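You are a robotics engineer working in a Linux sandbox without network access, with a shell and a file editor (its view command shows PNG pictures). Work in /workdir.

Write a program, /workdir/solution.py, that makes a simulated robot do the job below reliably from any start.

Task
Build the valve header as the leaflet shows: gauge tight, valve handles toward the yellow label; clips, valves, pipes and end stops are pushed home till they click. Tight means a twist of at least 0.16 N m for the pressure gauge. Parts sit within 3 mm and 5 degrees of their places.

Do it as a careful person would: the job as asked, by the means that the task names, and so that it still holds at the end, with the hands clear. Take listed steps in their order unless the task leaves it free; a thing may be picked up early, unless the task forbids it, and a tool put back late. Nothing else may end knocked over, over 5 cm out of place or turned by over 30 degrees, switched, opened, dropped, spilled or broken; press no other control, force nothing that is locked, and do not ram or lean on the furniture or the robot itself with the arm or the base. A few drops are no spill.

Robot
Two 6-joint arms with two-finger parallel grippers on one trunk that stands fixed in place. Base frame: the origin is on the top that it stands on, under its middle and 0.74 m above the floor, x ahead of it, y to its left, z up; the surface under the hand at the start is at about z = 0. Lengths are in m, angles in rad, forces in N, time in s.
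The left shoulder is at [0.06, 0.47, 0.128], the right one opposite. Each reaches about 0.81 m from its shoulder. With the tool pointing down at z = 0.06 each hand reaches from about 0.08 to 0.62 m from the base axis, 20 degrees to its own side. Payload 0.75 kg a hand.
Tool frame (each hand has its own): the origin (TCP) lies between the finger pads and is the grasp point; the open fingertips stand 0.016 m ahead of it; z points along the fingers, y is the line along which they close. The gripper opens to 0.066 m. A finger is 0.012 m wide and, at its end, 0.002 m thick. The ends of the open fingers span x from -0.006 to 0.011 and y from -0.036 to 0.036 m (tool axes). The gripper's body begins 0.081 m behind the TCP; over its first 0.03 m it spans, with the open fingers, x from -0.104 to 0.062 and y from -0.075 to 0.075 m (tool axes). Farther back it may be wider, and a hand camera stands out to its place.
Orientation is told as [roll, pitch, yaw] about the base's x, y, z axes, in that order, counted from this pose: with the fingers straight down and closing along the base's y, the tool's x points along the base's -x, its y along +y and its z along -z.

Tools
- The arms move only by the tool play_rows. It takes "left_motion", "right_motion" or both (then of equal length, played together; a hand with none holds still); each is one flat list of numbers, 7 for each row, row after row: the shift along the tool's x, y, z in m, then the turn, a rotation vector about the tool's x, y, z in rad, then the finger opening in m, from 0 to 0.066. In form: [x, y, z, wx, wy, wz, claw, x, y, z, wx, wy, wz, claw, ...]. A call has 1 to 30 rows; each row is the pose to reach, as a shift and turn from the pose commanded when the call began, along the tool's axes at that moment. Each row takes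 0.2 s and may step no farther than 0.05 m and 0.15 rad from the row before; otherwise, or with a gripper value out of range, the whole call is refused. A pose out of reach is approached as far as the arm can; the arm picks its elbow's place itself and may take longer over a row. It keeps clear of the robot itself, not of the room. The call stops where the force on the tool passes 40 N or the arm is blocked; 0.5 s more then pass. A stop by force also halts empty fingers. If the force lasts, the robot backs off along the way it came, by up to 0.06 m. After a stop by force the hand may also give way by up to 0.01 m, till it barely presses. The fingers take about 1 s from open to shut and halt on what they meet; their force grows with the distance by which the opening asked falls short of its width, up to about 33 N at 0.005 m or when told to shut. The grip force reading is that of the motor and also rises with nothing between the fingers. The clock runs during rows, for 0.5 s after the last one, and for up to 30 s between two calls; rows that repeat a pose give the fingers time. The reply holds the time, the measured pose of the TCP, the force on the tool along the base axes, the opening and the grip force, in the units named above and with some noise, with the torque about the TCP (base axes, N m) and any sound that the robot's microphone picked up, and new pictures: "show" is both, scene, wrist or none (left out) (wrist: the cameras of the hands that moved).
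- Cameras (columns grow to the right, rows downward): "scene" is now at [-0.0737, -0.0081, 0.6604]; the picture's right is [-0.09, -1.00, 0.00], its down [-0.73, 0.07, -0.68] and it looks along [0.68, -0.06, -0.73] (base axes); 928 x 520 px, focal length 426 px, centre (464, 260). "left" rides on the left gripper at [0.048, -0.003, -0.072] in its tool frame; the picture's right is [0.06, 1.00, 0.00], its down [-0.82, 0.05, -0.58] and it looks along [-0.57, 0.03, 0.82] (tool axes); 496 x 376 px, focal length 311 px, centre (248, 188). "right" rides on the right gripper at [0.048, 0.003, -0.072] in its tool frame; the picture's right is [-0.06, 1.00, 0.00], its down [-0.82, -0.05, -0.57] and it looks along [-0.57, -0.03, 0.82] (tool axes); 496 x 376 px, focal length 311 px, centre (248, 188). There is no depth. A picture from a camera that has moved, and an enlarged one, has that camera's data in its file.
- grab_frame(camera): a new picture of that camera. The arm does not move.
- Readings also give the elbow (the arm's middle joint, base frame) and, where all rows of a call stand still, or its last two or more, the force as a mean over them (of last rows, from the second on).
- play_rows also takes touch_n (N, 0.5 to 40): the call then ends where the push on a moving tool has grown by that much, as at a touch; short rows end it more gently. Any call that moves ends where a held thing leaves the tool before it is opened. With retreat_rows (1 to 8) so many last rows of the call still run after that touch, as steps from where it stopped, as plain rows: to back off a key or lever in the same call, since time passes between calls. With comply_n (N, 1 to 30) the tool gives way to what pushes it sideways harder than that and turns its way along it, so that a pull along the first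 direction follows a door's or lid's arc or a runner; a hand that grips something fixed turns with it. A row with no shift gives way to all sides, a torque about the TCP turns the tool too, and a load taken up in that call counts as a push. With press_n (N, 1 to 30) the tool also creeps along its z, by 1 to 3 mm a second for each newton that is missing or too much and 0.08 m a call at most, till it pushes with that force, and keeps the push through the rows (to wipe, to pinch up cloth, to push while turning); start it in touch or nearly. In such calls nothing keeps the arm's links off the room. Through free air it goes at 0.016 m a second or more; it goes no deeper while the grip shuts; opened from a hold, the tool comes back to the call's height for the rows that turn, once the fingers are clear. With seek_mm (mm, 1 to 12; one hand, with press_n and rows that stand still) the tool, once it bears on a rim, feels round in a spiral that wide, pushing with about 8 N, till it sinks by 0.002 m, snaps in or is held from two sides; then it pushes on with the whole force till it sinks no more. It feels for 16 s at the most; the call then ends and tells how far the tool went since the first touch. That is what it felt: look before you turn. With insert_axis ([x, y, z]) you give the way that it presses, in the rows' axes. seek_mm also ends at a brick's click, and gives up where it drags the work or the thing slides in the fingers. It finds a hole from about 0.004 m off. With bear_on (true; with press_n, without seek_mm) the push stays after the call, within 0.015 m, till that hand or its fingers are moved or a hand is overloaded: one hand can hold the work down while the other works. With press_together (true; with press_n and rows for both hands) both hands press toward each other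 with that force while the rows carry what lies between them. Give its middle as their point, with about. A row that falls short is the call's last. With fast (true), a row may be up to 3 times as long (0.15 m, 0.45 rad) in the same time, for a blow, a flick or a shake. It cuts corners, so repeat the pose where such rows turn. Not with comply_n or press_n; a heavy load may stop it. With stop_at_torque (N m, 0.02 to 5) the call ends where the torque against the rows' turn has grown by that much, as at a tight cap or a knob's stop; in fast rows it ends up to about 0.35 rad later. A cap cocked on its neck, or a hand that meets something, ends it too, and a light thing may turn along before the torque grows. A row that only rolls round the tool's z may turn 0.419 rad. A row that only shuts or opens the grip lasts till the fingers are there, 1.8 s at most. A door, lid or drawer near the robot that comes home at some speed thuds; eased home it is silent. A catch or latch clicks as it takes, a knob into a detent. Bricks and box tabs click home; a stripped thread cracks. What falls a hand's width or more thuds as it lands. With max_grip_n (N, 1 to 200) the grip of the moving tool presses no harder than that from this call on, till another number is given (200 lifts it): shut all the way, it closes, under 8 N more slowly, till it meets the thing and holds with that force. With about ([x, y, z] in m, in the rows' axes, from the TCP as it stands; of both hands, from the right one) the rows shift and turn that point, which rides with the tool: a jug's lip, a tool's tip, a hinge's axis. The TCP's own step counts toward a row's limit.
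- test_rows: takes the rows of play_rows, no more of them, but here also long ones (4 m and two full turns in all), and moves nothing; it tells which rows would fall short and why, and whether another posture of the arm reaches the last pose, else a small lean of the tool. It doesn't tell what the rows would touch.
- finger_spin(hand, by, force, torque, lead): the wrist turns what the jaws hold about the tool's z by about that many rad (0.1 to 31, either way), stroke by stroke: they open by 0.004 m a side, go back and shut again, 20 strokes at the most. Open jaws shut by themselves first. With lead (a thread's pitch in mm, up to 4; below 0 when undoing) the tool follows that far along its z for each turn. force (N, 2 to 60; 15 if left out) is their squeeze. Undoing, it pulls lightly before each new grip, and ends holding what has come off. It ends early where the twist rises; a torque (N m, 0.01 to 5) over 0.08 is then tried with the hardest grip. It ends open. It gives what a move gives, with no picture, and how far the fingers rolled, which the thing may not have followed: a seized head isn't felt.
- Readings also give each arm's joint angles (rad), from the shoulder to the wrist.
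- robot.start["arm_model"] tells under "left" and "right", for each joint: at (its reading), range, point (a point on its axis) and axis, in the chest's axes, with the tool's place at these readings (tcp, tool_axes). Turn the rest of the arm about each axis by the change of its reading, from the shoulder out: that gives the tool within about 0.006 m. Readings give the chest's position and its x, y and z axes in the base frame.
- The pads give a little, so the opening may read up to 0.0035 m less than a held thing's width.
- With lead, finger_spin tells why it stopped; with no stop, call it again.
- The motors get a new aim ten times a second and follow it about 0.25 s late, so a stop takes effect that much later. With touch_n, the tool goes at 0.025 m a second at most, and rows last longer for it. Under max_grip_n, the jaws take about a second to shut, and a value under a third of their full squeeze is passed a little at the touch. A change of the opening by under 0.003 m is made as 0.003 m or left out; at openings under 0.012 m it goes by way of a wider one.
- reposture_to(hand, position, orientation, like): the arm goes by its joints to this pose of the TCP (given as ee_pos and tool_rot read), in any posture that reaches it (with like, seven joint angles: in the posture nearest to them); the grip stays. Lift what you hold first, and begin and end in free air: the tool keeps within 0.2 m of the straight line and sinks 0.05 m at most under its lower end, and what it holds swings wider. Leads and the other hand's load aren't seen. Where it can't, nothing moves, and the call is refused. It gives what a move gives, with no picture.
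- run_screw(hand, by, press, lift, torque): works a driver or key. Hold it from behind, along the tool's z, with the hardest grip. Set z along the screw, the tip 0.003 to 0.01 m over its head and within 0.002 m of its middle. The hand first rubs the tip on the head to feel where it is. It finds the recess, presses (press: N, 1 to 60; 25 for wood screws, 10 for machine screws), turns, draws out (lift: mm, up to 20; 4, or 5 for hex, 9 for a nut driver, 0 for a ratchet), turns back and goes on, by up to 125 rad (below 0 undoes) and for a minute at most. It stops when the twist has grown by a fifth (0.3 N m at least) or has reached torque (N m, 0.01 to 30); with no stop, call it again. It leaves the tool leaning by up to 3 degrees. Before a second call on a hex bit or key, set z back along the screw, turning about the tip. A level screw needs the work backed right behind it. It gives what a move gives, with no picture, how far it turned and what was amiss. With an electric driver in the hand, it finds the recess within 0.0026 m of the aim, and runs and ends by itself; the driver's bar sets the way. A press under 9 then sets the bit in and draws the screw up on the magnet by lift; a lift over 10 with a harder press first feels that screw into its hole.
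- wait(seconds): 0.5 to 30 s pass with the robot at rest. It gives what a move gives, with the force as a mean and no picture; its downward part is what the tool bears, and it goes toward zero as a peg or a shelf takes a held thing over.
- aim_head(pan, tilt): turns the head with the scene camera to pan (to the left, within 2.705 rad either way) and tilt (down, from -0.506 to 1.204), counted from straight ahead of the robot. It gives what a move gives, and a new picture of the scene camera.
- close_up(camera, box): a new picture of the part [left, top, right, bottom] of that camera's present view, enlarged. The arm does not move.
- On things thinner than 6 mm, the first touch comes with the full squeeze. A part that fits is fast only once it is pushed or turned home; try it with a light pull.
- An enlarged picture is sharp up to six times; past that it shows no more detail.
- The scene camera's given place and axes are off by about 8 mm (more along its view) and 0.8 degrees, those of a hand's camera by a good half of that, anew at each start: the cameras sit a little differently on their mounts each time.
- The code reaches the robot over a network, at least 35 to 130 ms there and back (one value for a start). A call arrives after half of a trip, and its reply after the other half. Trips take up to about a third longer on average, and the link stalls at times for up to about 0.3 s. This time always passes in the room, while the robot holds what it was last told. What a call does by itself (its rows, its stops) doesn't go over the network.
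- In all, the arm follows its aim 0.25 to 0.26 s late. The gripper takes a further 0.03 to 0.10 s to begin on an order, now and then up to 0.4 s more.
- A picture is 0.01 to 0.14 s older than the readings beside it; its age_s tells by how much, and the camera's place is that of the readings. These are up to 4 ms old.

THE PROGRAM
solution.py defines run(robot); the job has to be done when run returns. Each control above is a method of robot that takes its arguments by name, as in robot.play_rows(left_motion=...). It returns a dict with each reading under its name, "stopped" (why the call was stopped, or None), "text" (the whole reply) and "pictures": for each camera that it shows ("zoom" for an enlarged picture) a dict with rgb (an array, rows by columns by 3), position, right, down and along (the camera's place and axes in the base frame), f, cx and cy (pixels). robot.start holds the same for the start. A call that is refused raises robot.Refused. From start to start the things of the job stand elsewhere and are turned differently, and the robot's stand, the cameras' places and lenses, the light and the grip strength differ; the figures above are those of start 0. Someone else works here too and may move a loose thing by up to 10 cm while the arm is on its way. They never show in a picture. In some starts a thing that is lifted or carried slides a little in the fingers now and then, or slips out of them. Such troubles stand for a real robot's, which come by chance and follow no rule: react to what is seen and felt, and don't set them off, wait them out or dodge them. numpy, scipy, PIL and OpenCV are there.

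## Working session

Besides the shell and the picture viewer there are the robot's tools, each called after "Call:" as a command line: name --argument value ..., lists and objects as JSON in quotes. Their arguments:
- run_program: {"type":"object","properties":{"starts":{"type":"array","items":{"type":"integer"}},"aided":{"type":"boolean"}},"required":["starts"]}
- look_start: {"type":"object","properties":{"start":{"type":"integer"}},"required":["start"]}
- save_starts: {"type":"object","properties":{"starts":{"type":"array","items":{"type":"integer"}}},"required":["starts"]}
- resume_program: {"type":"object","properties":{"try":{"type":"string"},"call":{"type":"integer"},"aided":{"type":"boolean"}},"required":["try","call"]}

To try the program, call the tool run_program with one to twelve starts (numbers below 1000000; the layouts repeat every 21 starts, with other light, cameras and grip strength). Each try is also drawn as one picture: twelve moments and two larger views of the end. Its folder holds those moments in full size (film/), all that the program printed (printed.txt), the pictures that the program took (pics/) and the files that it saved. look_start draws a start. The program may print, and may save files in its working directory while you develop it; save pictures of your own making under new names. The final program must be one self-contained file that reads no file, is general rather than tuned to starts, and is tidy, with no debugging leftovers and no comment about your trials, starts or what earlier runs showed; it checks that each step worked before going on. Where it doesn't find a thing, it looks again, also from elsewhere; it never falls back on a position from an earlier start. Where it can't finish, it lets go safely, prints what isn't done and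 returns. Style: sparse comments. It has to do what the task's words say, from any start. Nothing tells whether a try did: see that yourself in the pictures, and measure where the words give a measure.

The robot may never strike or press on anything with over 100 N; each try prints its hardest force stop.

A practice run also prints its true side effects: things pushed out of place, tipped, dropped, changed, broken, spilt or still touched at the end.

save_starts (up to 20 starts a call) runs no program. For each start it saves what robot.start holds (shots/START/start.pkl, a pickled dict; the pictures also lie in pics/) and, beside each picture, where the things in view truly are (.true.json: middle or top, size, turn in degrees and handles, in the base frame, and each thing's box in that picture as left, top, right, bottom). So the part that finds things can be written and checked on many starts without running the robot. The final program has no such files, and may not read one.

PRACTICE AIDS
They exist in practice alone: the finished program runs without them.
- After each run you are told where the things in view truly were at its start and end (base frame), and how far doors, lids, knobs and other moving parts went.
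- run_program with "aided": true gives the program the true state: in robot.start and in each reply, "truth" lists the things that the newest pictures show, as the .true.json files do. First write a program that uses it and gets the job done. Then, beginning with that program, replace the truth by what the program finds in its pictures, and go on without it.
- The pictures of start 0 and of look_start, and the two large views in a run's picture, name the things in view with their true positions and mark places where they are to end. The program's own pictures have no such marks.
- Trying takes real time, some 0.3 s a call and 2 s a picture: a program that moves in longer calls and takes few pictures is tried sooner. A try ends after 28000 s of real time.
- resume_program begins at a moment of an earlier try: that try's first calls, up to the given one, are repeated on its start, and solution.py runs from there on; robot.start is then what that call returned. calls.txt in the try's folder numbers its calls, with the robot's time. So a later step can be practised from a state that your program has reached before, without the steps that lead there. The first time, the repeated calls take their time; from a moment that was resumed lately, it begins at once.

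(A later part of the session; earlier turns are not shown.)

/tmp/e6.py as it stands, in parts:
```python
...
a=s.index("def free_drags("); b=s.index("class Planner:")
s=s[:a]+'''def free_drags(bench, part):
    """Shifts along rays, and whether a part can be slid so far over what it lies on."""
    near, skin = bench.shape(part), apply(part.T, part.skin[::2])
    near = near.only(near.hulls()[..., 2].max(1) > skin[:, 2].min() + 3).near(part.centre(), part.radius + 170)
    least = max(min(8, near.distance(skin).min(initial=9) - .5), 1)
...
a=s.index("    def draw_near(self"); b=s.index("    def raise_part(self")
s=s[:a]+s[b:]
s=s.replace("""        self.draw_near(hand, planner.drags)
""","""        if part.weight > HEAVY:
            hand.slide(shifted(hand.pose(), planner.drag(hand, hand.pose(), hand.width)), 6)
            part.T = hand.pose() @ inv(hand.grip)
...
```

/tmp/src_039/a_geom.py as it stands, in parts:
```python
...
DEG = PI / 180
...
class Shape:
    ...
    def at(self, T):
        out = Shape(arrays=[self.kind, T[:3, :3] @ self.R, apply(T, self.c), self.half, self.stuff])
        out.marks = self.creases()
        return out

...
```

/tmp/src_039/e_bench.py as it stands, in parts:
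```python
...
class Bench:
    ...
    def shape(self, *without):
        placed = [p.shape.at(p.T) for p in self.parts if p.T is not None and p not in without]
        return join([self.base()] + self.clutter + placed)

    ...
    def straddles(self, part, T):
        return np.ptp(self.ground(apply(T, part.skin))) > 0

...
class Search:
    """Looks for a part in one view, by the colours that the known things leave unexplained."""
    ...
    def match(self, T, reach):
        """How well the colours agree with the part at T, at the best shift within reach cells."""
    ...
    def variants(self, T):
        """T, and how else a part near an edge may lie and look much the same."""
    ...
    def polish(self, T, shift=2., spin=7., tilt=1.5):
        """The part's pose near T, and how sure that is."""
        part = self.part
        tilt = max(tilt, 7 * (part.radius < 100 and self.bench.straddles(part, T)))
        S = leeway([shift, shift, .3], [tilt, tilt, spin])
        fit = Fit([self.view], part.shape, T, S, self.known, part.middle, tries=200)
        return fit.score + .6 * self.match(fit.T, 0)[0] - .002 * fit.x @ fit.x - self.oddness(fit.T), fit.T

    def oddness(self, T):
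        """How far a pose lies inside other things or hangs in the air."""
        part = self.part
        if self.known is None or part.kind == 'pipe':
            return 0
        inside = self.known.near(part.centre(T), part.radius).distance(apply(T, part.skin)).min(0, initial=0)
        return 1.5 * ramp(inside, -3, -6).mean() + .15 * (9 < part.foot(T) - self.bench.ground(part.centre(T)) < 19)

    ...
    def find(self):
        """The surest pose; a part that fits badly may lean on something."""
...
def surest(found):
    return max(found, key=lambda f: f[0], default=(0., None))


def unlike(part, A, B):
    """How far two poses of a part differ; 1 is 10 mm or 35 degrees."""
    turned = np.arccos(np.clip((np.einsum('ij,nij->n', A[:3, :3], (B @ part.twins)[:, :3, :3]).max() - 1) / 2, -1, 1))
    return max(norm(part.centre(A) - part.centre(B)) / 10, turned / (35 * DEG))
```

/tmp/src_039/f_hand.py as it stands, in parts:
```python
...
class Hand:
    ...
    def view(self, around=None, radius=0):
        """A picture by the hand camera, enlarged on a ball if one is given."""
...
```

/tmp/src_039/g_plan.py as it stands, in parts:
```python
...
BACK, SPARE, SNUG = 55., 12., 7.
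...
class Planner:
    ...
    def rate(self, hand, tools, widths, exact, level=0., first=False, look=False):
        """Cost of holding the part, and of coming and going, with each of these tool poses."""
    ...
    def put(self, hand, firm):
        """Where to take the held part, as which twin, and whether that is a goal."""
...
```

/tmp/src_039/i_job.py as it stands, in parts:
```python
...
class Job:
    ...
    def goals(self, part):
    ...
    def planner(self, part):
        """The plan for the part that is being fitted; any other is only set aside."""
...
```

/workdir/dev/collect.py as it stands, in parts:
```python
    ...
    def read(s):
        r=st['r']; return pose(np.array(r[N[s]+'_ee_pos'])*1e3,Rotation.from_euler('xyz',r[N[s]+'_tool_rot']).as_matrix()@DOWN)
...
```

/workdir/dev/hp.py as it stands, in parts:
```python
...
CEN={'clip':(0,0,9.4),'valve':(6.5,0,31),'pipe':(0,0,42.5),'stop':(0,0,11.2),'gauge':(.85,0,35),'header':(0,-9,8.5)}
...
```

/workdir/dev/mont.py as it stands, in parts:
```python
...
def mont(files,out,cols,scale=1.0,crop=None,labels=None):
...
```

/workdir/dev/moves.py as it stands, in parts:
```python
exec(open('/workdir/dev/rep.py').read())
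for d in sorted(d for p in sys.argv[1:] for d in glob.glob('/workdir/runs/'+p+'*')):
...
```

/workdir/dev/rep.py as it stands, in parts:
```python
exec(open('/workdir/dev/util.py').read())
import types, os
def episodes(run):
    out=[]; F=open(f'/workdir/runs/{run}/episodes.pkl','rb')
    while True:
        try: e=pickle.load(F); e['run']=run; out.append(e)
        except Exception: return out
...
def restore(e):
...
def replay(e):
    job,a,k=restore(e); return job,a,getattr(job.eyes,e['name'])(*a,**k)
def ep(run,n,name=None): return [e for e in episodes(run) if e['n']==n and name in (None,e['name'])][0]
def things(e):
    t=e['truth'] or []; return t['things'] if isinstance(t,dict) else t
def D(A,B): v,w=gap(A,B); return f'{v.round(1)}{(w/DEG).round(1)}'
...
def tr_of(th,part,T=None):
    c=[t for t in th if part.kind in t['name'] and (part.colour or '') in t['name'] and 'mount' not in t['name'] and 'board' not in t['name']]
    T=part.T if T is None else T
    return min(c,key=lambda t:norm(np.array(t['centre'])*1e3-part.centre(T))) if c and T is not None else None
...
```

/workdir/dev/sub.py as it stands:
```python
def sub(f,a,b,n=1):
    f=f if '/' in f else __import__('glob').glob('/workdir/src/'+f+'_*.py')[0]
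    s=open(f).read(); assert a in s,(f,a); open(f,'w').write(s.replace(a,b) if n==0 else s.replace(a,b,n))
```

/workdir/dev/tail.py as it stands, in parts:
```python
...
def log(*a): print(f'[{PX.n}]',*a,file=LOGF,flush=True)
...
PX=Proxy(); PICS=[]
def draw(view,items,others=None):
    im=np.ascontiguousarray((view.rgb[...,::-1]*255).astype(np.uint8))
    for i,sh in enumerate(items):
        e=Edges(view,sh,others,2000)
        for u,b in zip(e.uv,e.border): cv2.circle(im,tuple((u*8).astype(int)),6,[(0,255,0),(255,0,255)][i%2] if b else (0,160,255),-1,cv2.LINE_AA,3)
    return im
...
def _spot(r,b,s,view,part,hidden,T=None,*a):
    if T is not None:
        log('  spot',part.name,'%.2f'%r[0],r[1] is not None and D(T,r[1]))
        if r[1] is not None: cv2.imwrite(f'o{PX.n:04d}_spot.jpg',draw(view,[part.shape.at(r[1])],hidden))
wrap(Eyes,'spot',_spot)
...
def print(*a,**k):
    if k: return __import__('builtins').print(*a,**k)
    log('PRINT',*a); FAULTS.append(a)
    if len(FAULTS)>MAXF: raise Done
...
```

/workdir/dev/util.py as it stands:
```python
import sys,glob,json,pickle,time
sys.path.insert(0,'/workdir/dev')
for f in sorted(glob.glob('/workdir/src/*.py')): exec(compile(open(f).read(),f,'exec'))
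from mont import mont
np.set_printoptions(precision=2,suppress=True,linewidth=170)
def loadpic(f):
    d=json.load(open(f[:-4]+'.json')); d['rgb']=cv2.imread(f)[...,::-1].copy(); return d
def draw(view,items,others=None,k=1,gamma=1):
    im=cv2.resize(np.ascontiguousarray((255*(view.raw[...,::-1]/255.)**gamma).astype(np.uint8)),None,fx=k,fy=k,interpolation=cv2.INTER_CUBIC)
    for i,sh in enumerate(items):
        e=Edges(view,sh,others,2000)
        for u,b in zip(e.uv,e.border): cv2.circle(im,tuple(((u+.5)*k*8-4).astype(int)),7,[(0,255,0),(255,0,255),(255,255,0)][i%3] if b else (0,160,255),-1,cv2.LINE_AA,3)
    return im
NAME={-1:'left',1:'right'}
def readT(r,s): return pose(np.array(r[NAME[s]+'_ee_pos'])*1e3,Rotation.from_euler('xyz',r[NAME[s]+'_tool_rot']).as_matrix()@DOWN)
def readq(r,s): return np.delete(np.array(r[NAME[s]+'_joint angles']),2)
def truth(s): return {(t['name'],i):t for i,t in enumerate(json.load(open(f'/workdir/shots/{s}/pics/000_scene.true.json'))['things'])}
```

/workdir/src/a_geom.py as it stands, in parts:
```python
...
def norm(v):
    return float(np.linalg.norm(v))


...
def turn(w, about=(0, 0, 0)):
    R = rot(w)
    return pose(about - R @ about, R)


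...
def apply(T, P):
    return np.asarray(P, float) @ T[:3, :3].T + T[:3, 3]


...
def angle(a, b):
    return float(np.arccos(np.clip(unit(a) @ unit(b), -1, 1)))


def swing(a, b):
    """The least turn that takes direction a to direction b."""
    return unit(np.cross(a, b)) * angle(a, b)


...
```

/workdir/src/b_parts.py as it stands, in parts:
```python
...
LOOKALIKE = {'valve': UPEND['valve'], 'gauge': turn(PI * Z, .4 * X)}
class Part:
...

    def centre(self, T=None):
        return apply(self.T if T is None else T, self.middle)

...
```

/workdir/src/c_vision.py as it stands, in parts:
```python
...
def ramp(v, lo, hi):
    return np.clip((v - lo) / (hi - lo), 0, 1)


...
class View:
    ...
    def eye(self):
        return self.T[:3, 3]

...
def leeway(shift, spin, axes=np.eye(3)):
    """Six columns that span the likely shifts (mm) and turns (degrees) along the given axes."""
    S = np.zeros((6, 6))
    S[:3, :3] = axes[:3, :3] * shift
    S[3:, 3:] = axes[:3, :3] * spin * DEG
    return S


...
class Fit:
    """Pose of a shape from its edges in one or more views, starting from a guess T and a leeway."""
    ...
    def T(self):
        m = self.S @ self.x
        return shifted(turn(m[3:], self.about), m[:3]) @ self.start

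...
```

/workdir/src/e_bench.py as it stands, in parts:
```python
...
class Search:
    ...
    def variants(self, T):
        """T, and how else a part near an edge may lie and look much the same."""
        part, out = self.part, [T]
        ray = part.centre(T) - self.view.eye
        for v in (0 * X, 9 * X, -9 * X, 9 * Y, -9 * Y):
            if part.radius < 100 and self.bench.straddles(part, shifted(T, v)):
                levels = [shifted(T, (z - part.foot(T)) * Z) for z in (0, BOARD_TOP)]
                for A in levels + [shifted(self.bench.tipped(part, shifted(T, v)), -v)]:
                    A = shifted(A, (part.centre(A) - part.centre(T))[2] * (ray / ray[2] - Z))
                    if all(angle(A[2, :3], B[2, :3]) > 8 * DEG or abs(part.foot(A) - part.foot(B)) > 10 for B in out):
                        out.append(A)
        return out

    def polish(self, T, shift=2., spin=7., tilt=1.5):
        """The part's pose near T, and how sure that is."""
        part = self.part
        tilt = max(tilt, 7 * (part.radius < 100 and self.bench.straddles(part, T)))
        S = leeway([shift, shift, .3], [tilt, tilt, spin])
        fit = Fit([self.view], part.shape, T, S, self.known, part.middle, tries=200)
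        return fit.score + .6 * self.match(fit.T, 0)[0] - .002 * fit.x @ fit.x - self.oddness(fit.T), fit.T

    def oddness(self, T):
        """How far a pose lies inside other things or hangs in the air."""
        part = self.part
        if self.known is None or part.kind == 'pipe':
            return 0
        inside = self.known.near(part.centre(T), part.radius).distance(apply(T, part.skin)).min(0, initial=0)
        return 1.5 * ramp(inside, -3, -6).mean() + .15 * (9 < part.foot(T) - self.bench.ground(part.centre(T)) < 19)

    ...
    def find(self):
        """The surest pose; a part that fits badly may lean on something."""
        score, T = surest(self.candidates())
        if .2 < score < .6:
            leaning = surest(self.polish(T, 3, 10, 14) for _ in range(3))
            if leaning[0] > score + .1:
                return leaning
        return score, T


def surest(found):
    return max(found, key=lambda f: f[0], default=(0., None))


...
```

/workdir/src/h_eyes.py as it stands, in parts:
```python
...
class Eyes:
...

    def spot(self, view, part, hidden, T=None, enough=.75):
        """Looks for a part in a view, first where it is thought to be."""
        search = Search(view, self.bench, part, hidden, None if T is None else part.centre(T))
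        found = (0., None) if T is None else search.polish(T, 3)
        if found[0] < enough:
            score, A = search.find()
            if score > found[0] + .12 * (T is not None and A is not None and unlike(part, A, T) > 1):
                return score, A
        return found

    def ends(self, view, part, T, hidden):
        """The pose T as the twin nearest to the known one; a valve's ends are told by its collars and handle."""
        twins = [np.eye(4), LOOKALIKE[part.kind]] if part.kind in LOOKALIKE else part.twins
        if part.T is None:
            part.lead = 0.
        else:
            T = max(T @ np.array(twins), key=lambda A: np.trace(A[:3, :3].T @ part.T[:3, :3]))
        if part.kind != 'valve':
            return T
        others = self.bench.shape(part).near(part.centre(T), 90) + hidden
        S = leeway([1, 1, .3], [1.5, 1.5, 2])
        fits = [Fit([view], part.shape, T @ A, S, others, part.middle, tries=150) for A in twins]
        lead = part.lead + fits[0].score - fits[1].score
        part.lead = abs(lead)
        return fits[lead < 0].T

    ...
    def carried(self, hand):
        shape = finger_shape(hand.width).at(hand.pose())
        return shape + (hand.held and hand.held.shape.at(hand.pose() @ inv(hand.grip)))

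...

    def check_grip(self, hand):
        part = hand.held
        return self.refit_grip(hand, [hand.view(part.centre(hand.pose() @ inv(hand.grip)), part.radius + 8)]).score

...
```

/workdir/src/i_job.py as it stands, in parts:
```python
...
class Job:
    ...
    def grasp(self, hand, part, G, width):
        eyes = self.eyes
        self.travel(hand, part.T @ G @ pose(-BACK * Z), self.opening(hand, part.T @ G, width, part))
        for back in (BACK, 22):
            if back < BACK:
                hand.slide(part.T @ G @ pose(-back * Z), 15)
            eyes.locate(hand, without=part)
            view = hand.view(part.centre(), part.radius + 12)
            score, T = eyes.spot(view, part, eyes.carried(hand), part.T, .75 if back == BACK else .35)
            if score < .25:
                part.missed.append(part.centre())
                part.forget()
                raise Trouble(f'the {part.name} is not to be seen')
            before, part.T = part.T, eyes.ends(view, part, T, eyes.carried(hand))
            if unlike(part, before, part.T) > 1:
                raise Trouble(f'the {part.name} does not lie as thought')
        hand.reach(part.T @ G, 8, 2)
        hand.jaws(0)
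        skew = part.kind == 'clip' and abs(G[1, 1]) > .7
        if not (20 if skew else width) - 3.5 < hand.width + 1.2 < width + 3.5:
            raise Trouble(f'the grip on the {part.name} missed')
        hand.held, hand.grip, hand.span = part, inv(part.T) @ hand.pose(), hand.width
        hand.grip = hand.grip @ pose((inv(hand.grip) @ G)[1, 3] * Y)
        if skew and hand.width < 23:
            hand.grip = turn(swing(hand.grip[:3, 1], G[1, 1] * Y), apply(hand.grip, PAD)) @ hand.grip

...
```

```bash
cd /workdir; awk -F'[][]' '$2>=441 && $2<=460' runs/039_start45/log.txt | cut -c1-150; cat > /tmp/t6.py <<'E'
import glob
exec(open('/workdir/dev/rep.py').read().replace("exec(open('/workdir/dev/util.py').read())","exec(open('/workdir/dev/util.py').read().replace('/workdir/src','/tmp/src_039'))"))
e=ep('039_start45',452,'check_grip'); job,a,r=replay(e); hand=a[0]; part=hand.held; job.current=part
pl=job.planner(part); T=pl.goals[0]; tool=T@hand.grip
print(hand.firm,hand.width,pl.rate(hand,tool[None],np.array([hand.width]),True),pl.put(hand,True))
E
python3 /tmp/t6.py
```

```text
[441]     slide [-1.3  0.1  2.3][-0.1  0.1 -0. ] F [-5.1  1.  -1.2] load 0.0
[441] plan gauge left w 50.0 firm True cost 2.6 z [ 2.8  4.8 -8.3] at [460.  399.8  10.2] 0s
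[444]   locate left 0.32 n235 [ 1.6  0.2 -1.1][ 0.  -0.3 -0. ]
[445]   spot gauge 0.71 [ 0.2 -1.9  0.3][ 1.1  0.5 -0.9]
[446]     slide [-0.3 -0.3 -0.1][-0.1 -0.   0.1] F [-2.8  1.2 -1.1] load 0.0
[447]   locate left 0.29 n151 [ 0.1 -0.8 -1.2][-0.1  0.   0.2]
[448]   spot gauge 0.58 [-0.3 -0.3 -0.6][-0.6  0.2  0.4]
[449]     slide [-1.2 -0.7  0.9][ 0.2  0.  -0. ] F [-3.6 -0.3  3. ] load 0.0
[450]     jaws 0 -> 49.0 32.8
[451]     slide [ 1.4 -0.4 -0.5][-0.  -0.1 -0.3] F [ 4.7 -2.9 -1.2] load 0.7
[452]   grip 0.36 w49.0 [ 3.6 -0.4 -3.8][ 0.4  6.8 -0.6] true[454. 397.  33.] -30.0 91
[452]  put False [479.  432.9  12.2] z [ 2.4  3.9 -8.9] 1s
[454]   grip 0.34 w49.0 [ 0.  -0.   0.1][ 0.   0.1 -0.1] true[453. 398.  35.] -29.0 83
[455]   locate left 0.34 n168 [ 0.3 -0.5 -0.2][ 0.  -0.   0.2]
[456]     slide [-1.3  2.6  0.8][0.2 0.3 0.5] F [-4.4  1.5 -0.9] load 0.7
[457]     slide [0.3 0.1 1.1][ 0.  -0.2  0.1] F [-3.4  0.7 -1.4] load 0.7
[458]     bear 0 [-0.4  0.   0.1][-0.   0.2 -0. ] F [-1.4  1.3 -1.7] snap
[459]     jaws 62.5 -> 63.1 0.1
[460]     slide [ 1.7 -1.4  0.6][-0.1 -0.2 -0. ] F [ 4.3 -2.4 -0.3] load 0.0
[460] plan gauge left w 50.0 firm True cost 2.6 z [ 2.8  4.8 -8.3] at [459.9 400.1  10.3] 0s
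True 49.0 [inf] (array([[  0.  ,   0.87,  -0.5 , 479.  ],
       [  0.  ,  -0.5 ,  -0.87, 432.91],
       [ -1.  ,   0.  ,   0.  ,  12.2 ],
       [  0.  ,   0.  ,   0.  ,   1.  ]]), array([[1., 0., 0., 0.],
       [0., 1., 0., 0.],
       [0., 0., 1., 0.],
       [0., 0., 0., 1.]]), False)
```

```bash
cd /workdir; awk -F'[][]' '$2>=630 && $2<=642' runs/039_start50/log.txt | cut -c1-150; cat > /tmp/t7.py <<'E'
exec(open('/workdir/dev/rep.py').read())
ims=[]
for e in episodes('039_start50'):
    if e['name']=='spot' and 635<e['n']<644:
        job,a,k=restore(e); view,part,hidden,T=a[:4]
        S=Search(view,job.bench,part,hidden,part.centre(T)); print(e['n'],'prior',part.centre(T),T[:3,2],job.bench.board[:3,3])
        sc,P=S.polish(T,3); print(' polish %.2f'%sc,part.centre(P),P[:3,2]); ims.append(draw(view,[part.shape.at(P)],hidden))
        for A in S.variants(P):
            s,B=S.polish(A,3); print(' var %.2f'%s,part.centre(B),B[:3,2])
        s,B=S.find(); print(' find %.2f'%s,part.centre(B),B[:3,2]); ims.append(draw(view,[part.shape.at(B)],hidden))
mont(ims,'/workdir/view/m.jpg',4,.9)
E
python3 /tmp/t7.py
```

```text
[630]     bear 0 [-0.  -0.2 -0. ][-0.1  0.   0. ] F [2.5 2.4 0.9] snap
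[631]     jaws 36.3 -> 36.9 0.1
[632]     slide [-0.2 -0.   0.8][ 0.1 -0.1  0.1] F [ 0.9 -0.5 -0.9] load 0.0
[636] NOTE seated red stop 0.24 0.51 [-0.  -0.6 -1. ][0.2 0.1 0. ] true[425. -28. 198.] -19.0 0
[636] SAVED red stop 636 t=1097 real=1639 robot=1438
[636] plan white stop left w 24 firm True cost 1.0 z [-2.7 -4.7 -8.4] at [397.4 380.   24.7] 1s
[638]   locate left 0.56 n84 [ 0.5 -0.2 -1.3][-0.1  0.   0.2]
[639]   spot white stop 0.81 [-0.7 -3.8  0.3][-14.   3.  -0.]
[640]     slide [-1.7 -1.2  0.8][-0.   0.2 -0.2] F [-2.9 -1.3  0.3] load 0.0
[641]   locate left 0.43 n57 [-0.   0.1 -0.8][-0.1  0.1 -0.1]
[642]   spot white stop 0.75 [ 0.3 -3.   1. ][-14.2  -0.2   0.7]
639 prior [397.45 379.95  24.67] [-0.01 -0.01  1.  ] [426.71  38.5   14.  ]
 polish 0.75 [397.99 381.09  24.61] [-0.02  0.    1.  ]
 var 0.75 [397.95 381.08  24.55] [-0.02  0.    1.  ]
 var 0.27 [397.57 378.26  10.76] [-0.04 -0.03  1.  ]
 var 0.89 [397.29 378.54  23.55] [0.08 0.31 0.95]
 find 0.91 [397.3  378.89  24.79] [0.09 0.32 0.94]
642 prior [397.3  378.86  24.71] [0.04 0.23 0.97] [426.71  38.5   14.  ]
 polish 0.50 [397.3  380.25  24.72] [0.05 0.29 0.96]
 var 0.51 [397.22 380.27  24.72] [0.05 0.29 0.95]
 var 0.36 [397.05 372.73  13.55] [0.01 0.42 0.91]
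 var 0.62 [397.47 381.43  24.41] [-0. -0.  1.]
 var 0.76 [397.76 379.72  27.  ] [0.07 0.48 0.87]
 find 0.73 [397.49 377.87  23.57] [0.05 0.47 0.88]
```

View /workdir/view/m.jpg

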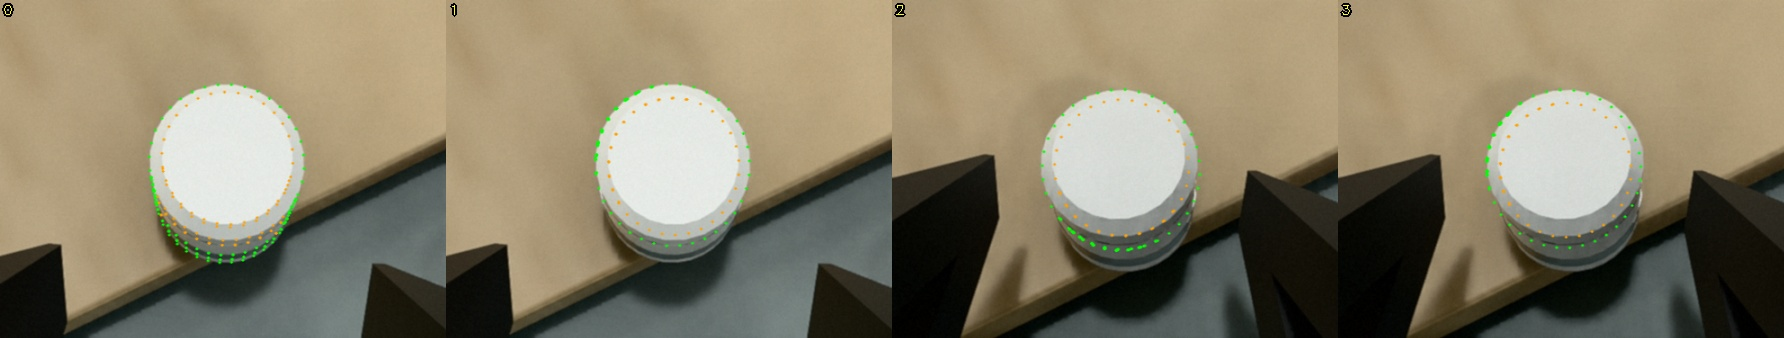

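```bash
cd /workdir; grep -h -B3 "is not to be seen\|not lie as thought" runs/03[79]*/log.txt | grep "spot" | cut -c1-100 | head -20; cat > /tmp/t7.py <<'E'
exec(open('/workdir/dev/rep.py').read())
ims=[];lab=[]
for run,ns in (('039_start45',(864,912,919)),('039_start44',range(160,185))):
  for e in episodes(run):
    if e['name']=='spot' and e['n'] in ns:
        job,a,k=restore(e); view,part,hidden,T=a[:4]
        S=Search(view,job.bench,part,hidden,part.centre(T)); 
        sc,P=S.polish(T,3); f=Fit([view],part.shape,P,leeway(.3,.3),S.known); print(e['n'],' polish %.2f fit %.2f match %.2f odd %.2f'%(sc,f.score,S.match(P,0)[0],S.oddness(P)),D(T,P)); ims.append(draw(view,[part.shape.at(P)],hidden)); lab.append(f"{e['n']} {sc:.2f}")
mont(ims,'/workdir/view/m.jpg',4,.9,labels=lab)
E
python3 /tmp/t7.py
```

```text
[64]   spot header 0.54 [ -3.6 -51.3   4.9][-72.1  77.1 -89.1]
[77]   spot header 0.21 [-1.5 -0.6  0.1][-2.5  1.  -3. ]
[73]   spot first clip 0.00 False
[150]   spot gauge 0.53 [ 0.9  2.  -1.6][-171.6  -52.4    3.6]
[82]   spot first clip 0.07 [-0.1 -0.1 -0. ][-0.3 -0.  -0.6]
[163]   spot gauge 0.53 [ 7.8 12.3  6.9][-134.4   84.4  -35.3]
[170]   spot gauge 0.55 [ 7.3 12.1 -3.1][152.2 -94.5  -0.2]
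[864]   spot red pipe 0.25 [ 0.3 -0.5 -0. ][-0.3 -0.2 -0. ]
[912]   spot white pipe 0.24 [-1.  -0.2 -0. ][ 0.   0.5 -0.2]
[919]   spot white pipe 0.22 [-0.7  0.4  0. ][-0.5  0.5 -0. ]
[146]   spot second clip 0.64 [ 0.5 -0.2 18.3][ 16.1 165.1  -0.8]
[650]   spot blue stop 0.00 False
[703]   spot white stop 0.60 [-0.8 -2.3 14.6][-107.7  -32.6 -108.8]
[738]   spot blue stop 0.90 [ 13.1 -10.5 -14.3][-2.6  0.2  0. ]
[105]   spot first clip 0.96 [  0.9 -32.1  -9.1][  1.9 126.3 127.3]
[80]   spot header 0.08 [-1.6 -2.6 -0. ][ 0.  -0.5 -2.6]
[225]   spot first clip 0.43 [ 16.   28.7 -14.3][-56.2  38.2  68.1]
864  polish 0.25 fit 0.21 match 0.07 odd 0.00 [ 0.3 -0.5 -0. ][-0.2 -0.2 -0. ]
912  polish 0.24 fit 0.29 match -0.08 odd 0.00 [-1.  -0.2 -0. ][ 0.   0.6 -0.2]
919  polish 0.21 fit 0.27 match -0.09 odd 0.00 [-0.7  0.4  0. ][-0.5  0.5 -0. ]
163  polish 0.27 fit 0.37 match -0.10 odd 0.00 [1.2 1.7 0.1][-0.1  0.5 -0.3]
170  polish 0.32 fit 0.41 match -0.09 odd 0.00 [ 0.8  2.4 -0.5][ 0.7  0.1 -1.8]
177  polish 0.56 fit 0.35 match 0.38 odd 0.00 [0.4 0.8 0. ][-0.5  0.4 -0.5]
180  polish 0.63 fit 0.41 match 0.35 odd 0.00 [-0.1  0.1 -0.4][ 0.1 -0.2 -0.7]
```

View /workdir/view/m.jpg

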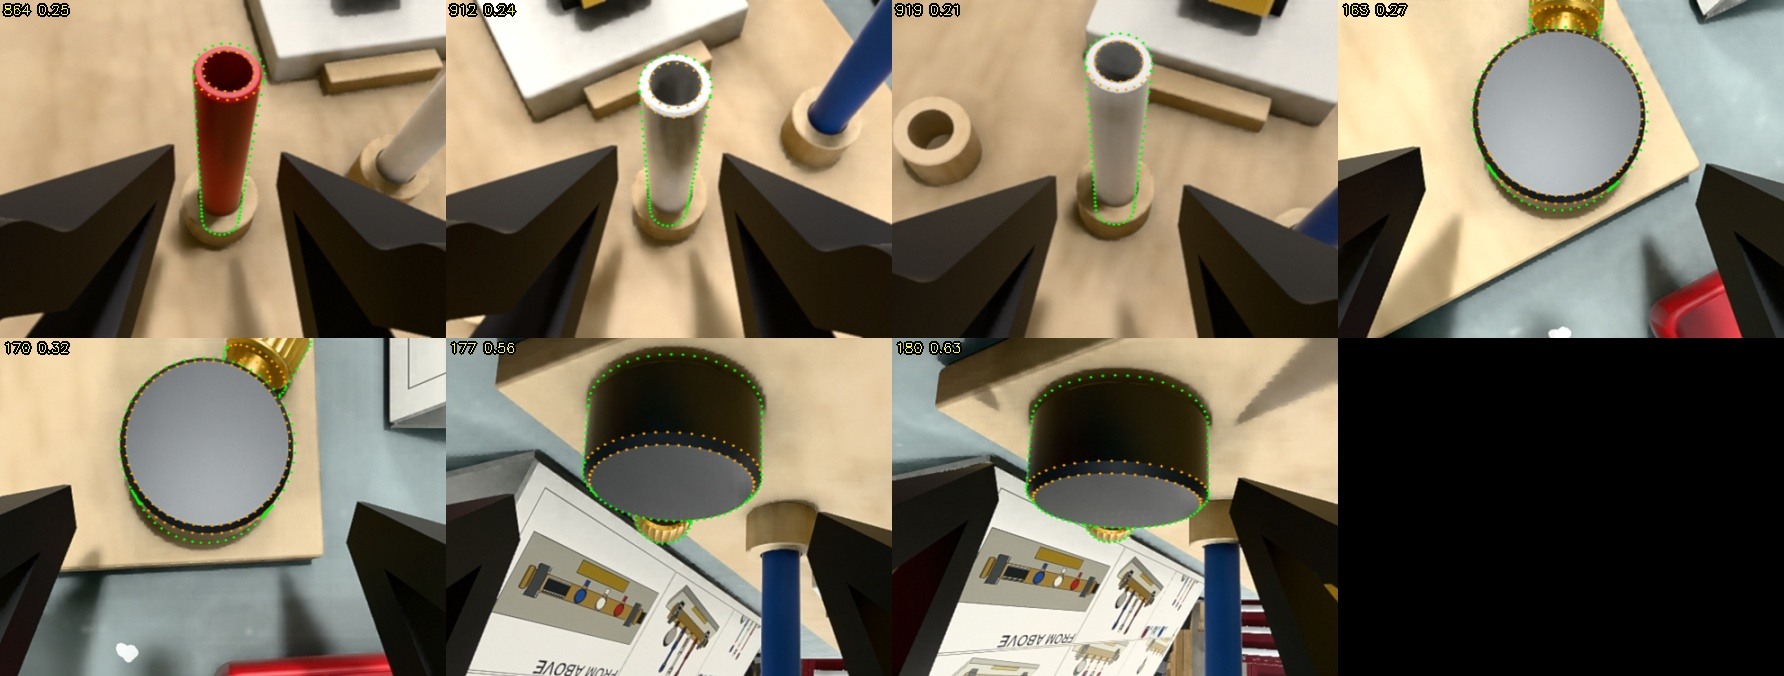

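```bash
cd /workdir; cat > /tmp/e4.py <<'E'
exec(open('dev/sub.py').read())
# --- vision
sub('b',"""    def centre(self, T=None):""","""    def lean(self, T):
        \"\"\"The angle between a pose and the nearest way to lie on a level top.\"\"\"
        turns = np.r_[self.twins, [LOOKALIKE.get(self.kind, np.eye(4))]]
        return np.arccos(min(1, max(((rest @ turns)[:, 2, :3] @ T[2, :3]).max() for rest in self.rests)))

    def centre(self, T=None):""")
sub('e',"S = leeway([shift, shift, .3], [tilt, tilt, spin])","S = leeway([shift, shift, .3 if self.view.eye[2] > 500 else 1.2], [tilt, tilt, spin])")
sub('e','''        """How far a pose lies inside other things or hangs in the air."""
        part = self.part
        if self.known is None or part.kind == 'pipe':
            return 0
''','''        """How far a pose leans, lies inside other things or hangs in the air."""
        part = self.part
        leaning = .17 * ramp(part.lean(T), 6 * DEG, 12 * DEG)
        if self.known is None or part.kind == 'pipe':
            return leaning
''')
sub('e',"return 1.5 * ramp(inside, -3, -6).mean() + .15","return leaning + 1.5 * ramp(inside, -3, -6).mean() + .15")
sub('e',"""            leaning = surest(self.polish(T, 3, 10, 14) for _ in range(3))
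            if leaning[0] > score + .1:
                return leaning
        return score, T
""","""            leaning = surest(self.polish(T, 3, 10, 14) for _ in range(3))
            if leaning[0] > score:
                return leaning
        return score, T

    def explained(self, T):
        \"\"\"How much of the picture's edges a pose accounts for.\"\"\"
        return Fit([self.view], self.part.shape, T, leeway(.2, .2), self.known, self.part.middle, False).explained
""")
s=open('src/h_eyes.py').read()
i=s.index("    def spot("); j=s.index("    def ends(")
s=s[:i]+'''    def spot(self, view, part, hidden, T, enough):
        """Looks for a part in a hand's view, first where it is thought to be; None if it is not there."""
        search = Search(view, self.bench, part, hidden, part.centre(T))
        score, T = search.polish(T, 3)
        edges = search.explained(T)
        if score < enough:
            better, A = search.find()
            if A is not None and better > score + .12 * (unlike(part, A, T) > 1) and search.explained(A) > edges:
                score, T = better, A
        return T if score > .25 or edges > 9 else None

'''+s[j:]
open('src/h_eyes.py','w').write(s)
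sub('i',"""            score, T = eyes.spot(view, part, eyes.carried(hand), part.T, .75 if back == BACK else .35)
            if score < .25:""","""            T = eyes.spot(view, part, eyes.carried(hand), part.T, .75 if back == BACK else .35)
            if T is None:""")
sub('dev/tail.py',"""        log('  spot',part.name,'%.2f'%r[0],r[1] is not None and D(T,r[1]))
        if r[1] is not None: cv2.imwrite(f'o{PX.n:04d}_spot.jpg',draw(view,[part.shape.at(r[1])],hidden))""","""        log('  spot',part.name,r is not None and D(T,r))
        if r is not None: cv2.imwrite(f'o{PX.n:04d}_spot.jpg',draw(view,[part.shape.at(r)],hidden))""")
E
python3 /tmp/e4.py; cat > dev/sp.py <<'E'
exec(open('/workdir/dev/hp.py').read().split("if __name__")[0])
n=bad=0; ex=[]
for d in sorted(d for p in sys.argv[1:] for d in glob.glob('/workdir/runs/'+p+'*')):
    run=os.path.basename(d); cnt={}
    for e in episodes(run):
        if e['name']!='spot': continue
        job,a,k=restore(e); part=a[1]; key=(part.name,tuple((part.centre(a[3])//30).astype(int))); cnt[key]=cnt.get(key,0)+1
        if cnt[key]>4: continue
        T=job.eyes.spot(*a); t=tr_of(things(e),part,a[3]); n+=1
        if T is None: print(run,e['n'],part.name,'NONE',t and np.array(t['centre'])*1e3-part.centre(a[3])); continue
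        if t is None: continue
        dz=apply(T,CEN[part.kind])[2]-t['centre'][2]*1e3; tilt=np.arccos(T[2,2])/DEG
        if unlike(part,T,a[3])>1 or abs(dz)>5 or min(abs(tilt-t['tilt']),abs(180-tilt-t['tilt']))>5: print(run,e['n'],part.name,'unlike %.1f dz %.1f tilt %.0f true %d'%(unlike(part,T,a[3]),dz,tilt,t['tilt']),flush=True)
print(n)
E
python3 dev/sp.py 037_start{49,51,60,44} 039_start4[45] > /tmp/s1 & python3 dev/sp.py 039_start4[678] 039_start5[01] > /tmp/s2; wait; cat /tmp/s1 /tmp/s2
```

```text
037_start49 73 first clip NONE [-72.03 -18.58  -2.21]
037_start60 67 first clip unlike 0.3 dz -1.8 tilt 6 true 0
037_start60 126 gauge unlike 5.1 dz -1.9 tilt 0 true 0
037_start60 543 white stop unlike 0.2 dz -0.6 tilt 8 true 0
039_start44 88 first clip unlike 0.2 dz -0.9 tilt 6 true 0
039_start45 919 white pipe NONE [-5.84 -2.11  0.56]
154
039_start46 84 first clip unlike 0.2 dz -1.7 tilt 12 true 19
039_start48 586 red stop unlike 0.1 dz -0.9 tilt 6 true 0
039_start48 650 blue stop NONE [-66.53 -40.13   0.38]
039_start50 186 gauge unlike 0.1 dz -0.1 tilt 97 true 91
039_start50 639 white stop unlike 0.4 dz -0.1 tilt 14 true 0
039_start50 642 white stop unlike 0.2 dz 0.1 tilt 22 true 0
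039_start50 703 white stop unlike 2.6 dz -0.6 tilt 90 true 90
039_start50 738 blue stop unlike 2.2 dz -0.7 tilt 1 true 0
039_start51 105 first clip unlike 2.9 dz -0.2 tilt 180 true 180
119
```

```bash
cd /workdir; cat > /tmp/e5.py <<'E'
exec(open('dev/sub.py').read())
s=open('src/b_parts.py').read(); i=s.index("    def lean("); j=s.index("    def centre(")
s=s[:i]+'''    def lean(self, T):
        """The turn that takes a pose to the nearest way of lying on a level top."""
        turns = np.r_[self.twins, [LOOKALIKE.get(self.kind, np.eye(4))]]
        ups = np.concatenate([(rest @ turns)[:, 2, :3] for rest in self.rests]) @ T[:3, :3].T
        return swing(ups[ups[:, 2].argmax()], Z)

'''+s[j:]
open('src/b_parts.py','w').write(s)
sub('e',"ramp(part.lean(T), 6 * DEG, 12 * DEG)","ramp(norm(part.lean(T)), 4 * DEG, 10 * DEG)")
sub('e',"tilt = max(tilt, 7 * (part.radius < 100 and self.bench.straddles(part, T)))","tilt = max(tilt, 7 * (part.radius < 100 and norm(part.lean(T)) > 5 * DEG))")
sub('e',"""        ray = part.centre(T) - self.view.eye
        for v in""","""        ray = part.centre(T) - self.view.eye
        T = turn(part.lean(T), part.centre(T)) @ T
        for v in""")
sub('e',"angle(A[2, :3], B[2, :3]) > 8 * DEG","angle(A[2, :3], B[2, :3]) > 5 * DEG")
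sub('h',"score, T = search.polish(T, 3)\n        edges = search.explained(T)","""found = [search.polish(A, 3) for A in search.variants(T)]
        edges, score, T = max(((search.explained(A), s, A) for s, A in found), key=lambda f: f[1] + f[0] / 20)""")
E
python3 /tmp/e5.py; grep -n "def swing" -A5 src/a_geom.py;  python3 dev/sp.py 037_start{49,51,60,44} 039_start4[45] > /tmp/s1 & python3 dev/sp.py 039_start4[678] 039_start5[01] > /tmp/s2; wait; cat /tmp/s1 /tmp/s2
```

```text
82:def swing(a, b):
83-    """The least turn that takes direction a to direction b."""
84-    return unit(np.cross(a, b)) * angle(a, b)
85-
86-
87-def frame(z, x):
037_start49 73 first clip NONE [-72.03 -18.58  -2.21]
037_start60 126 gauge unlike 5.1 dz -1.9 tilt 0 true 0
039_start45 919 white pipe NONE [-5.84 -2.11  0.56]
154
039_start48 586 red stop unlike 0.1 dz -0.9 tilt 6 true 0
039_start48 650 blue stop NONE [-66.53 -40.13   0.38]
039_start50 703 white stop unlike 2.6 dz -0.6 tilt 90 true 90
039_start50 738 blue stop unlike 2.2 dz -0.6 tilt 1 true 0
039_start51 105 first clip unlike 2.9 dz -0.5 tilt 179 true 180
119
```

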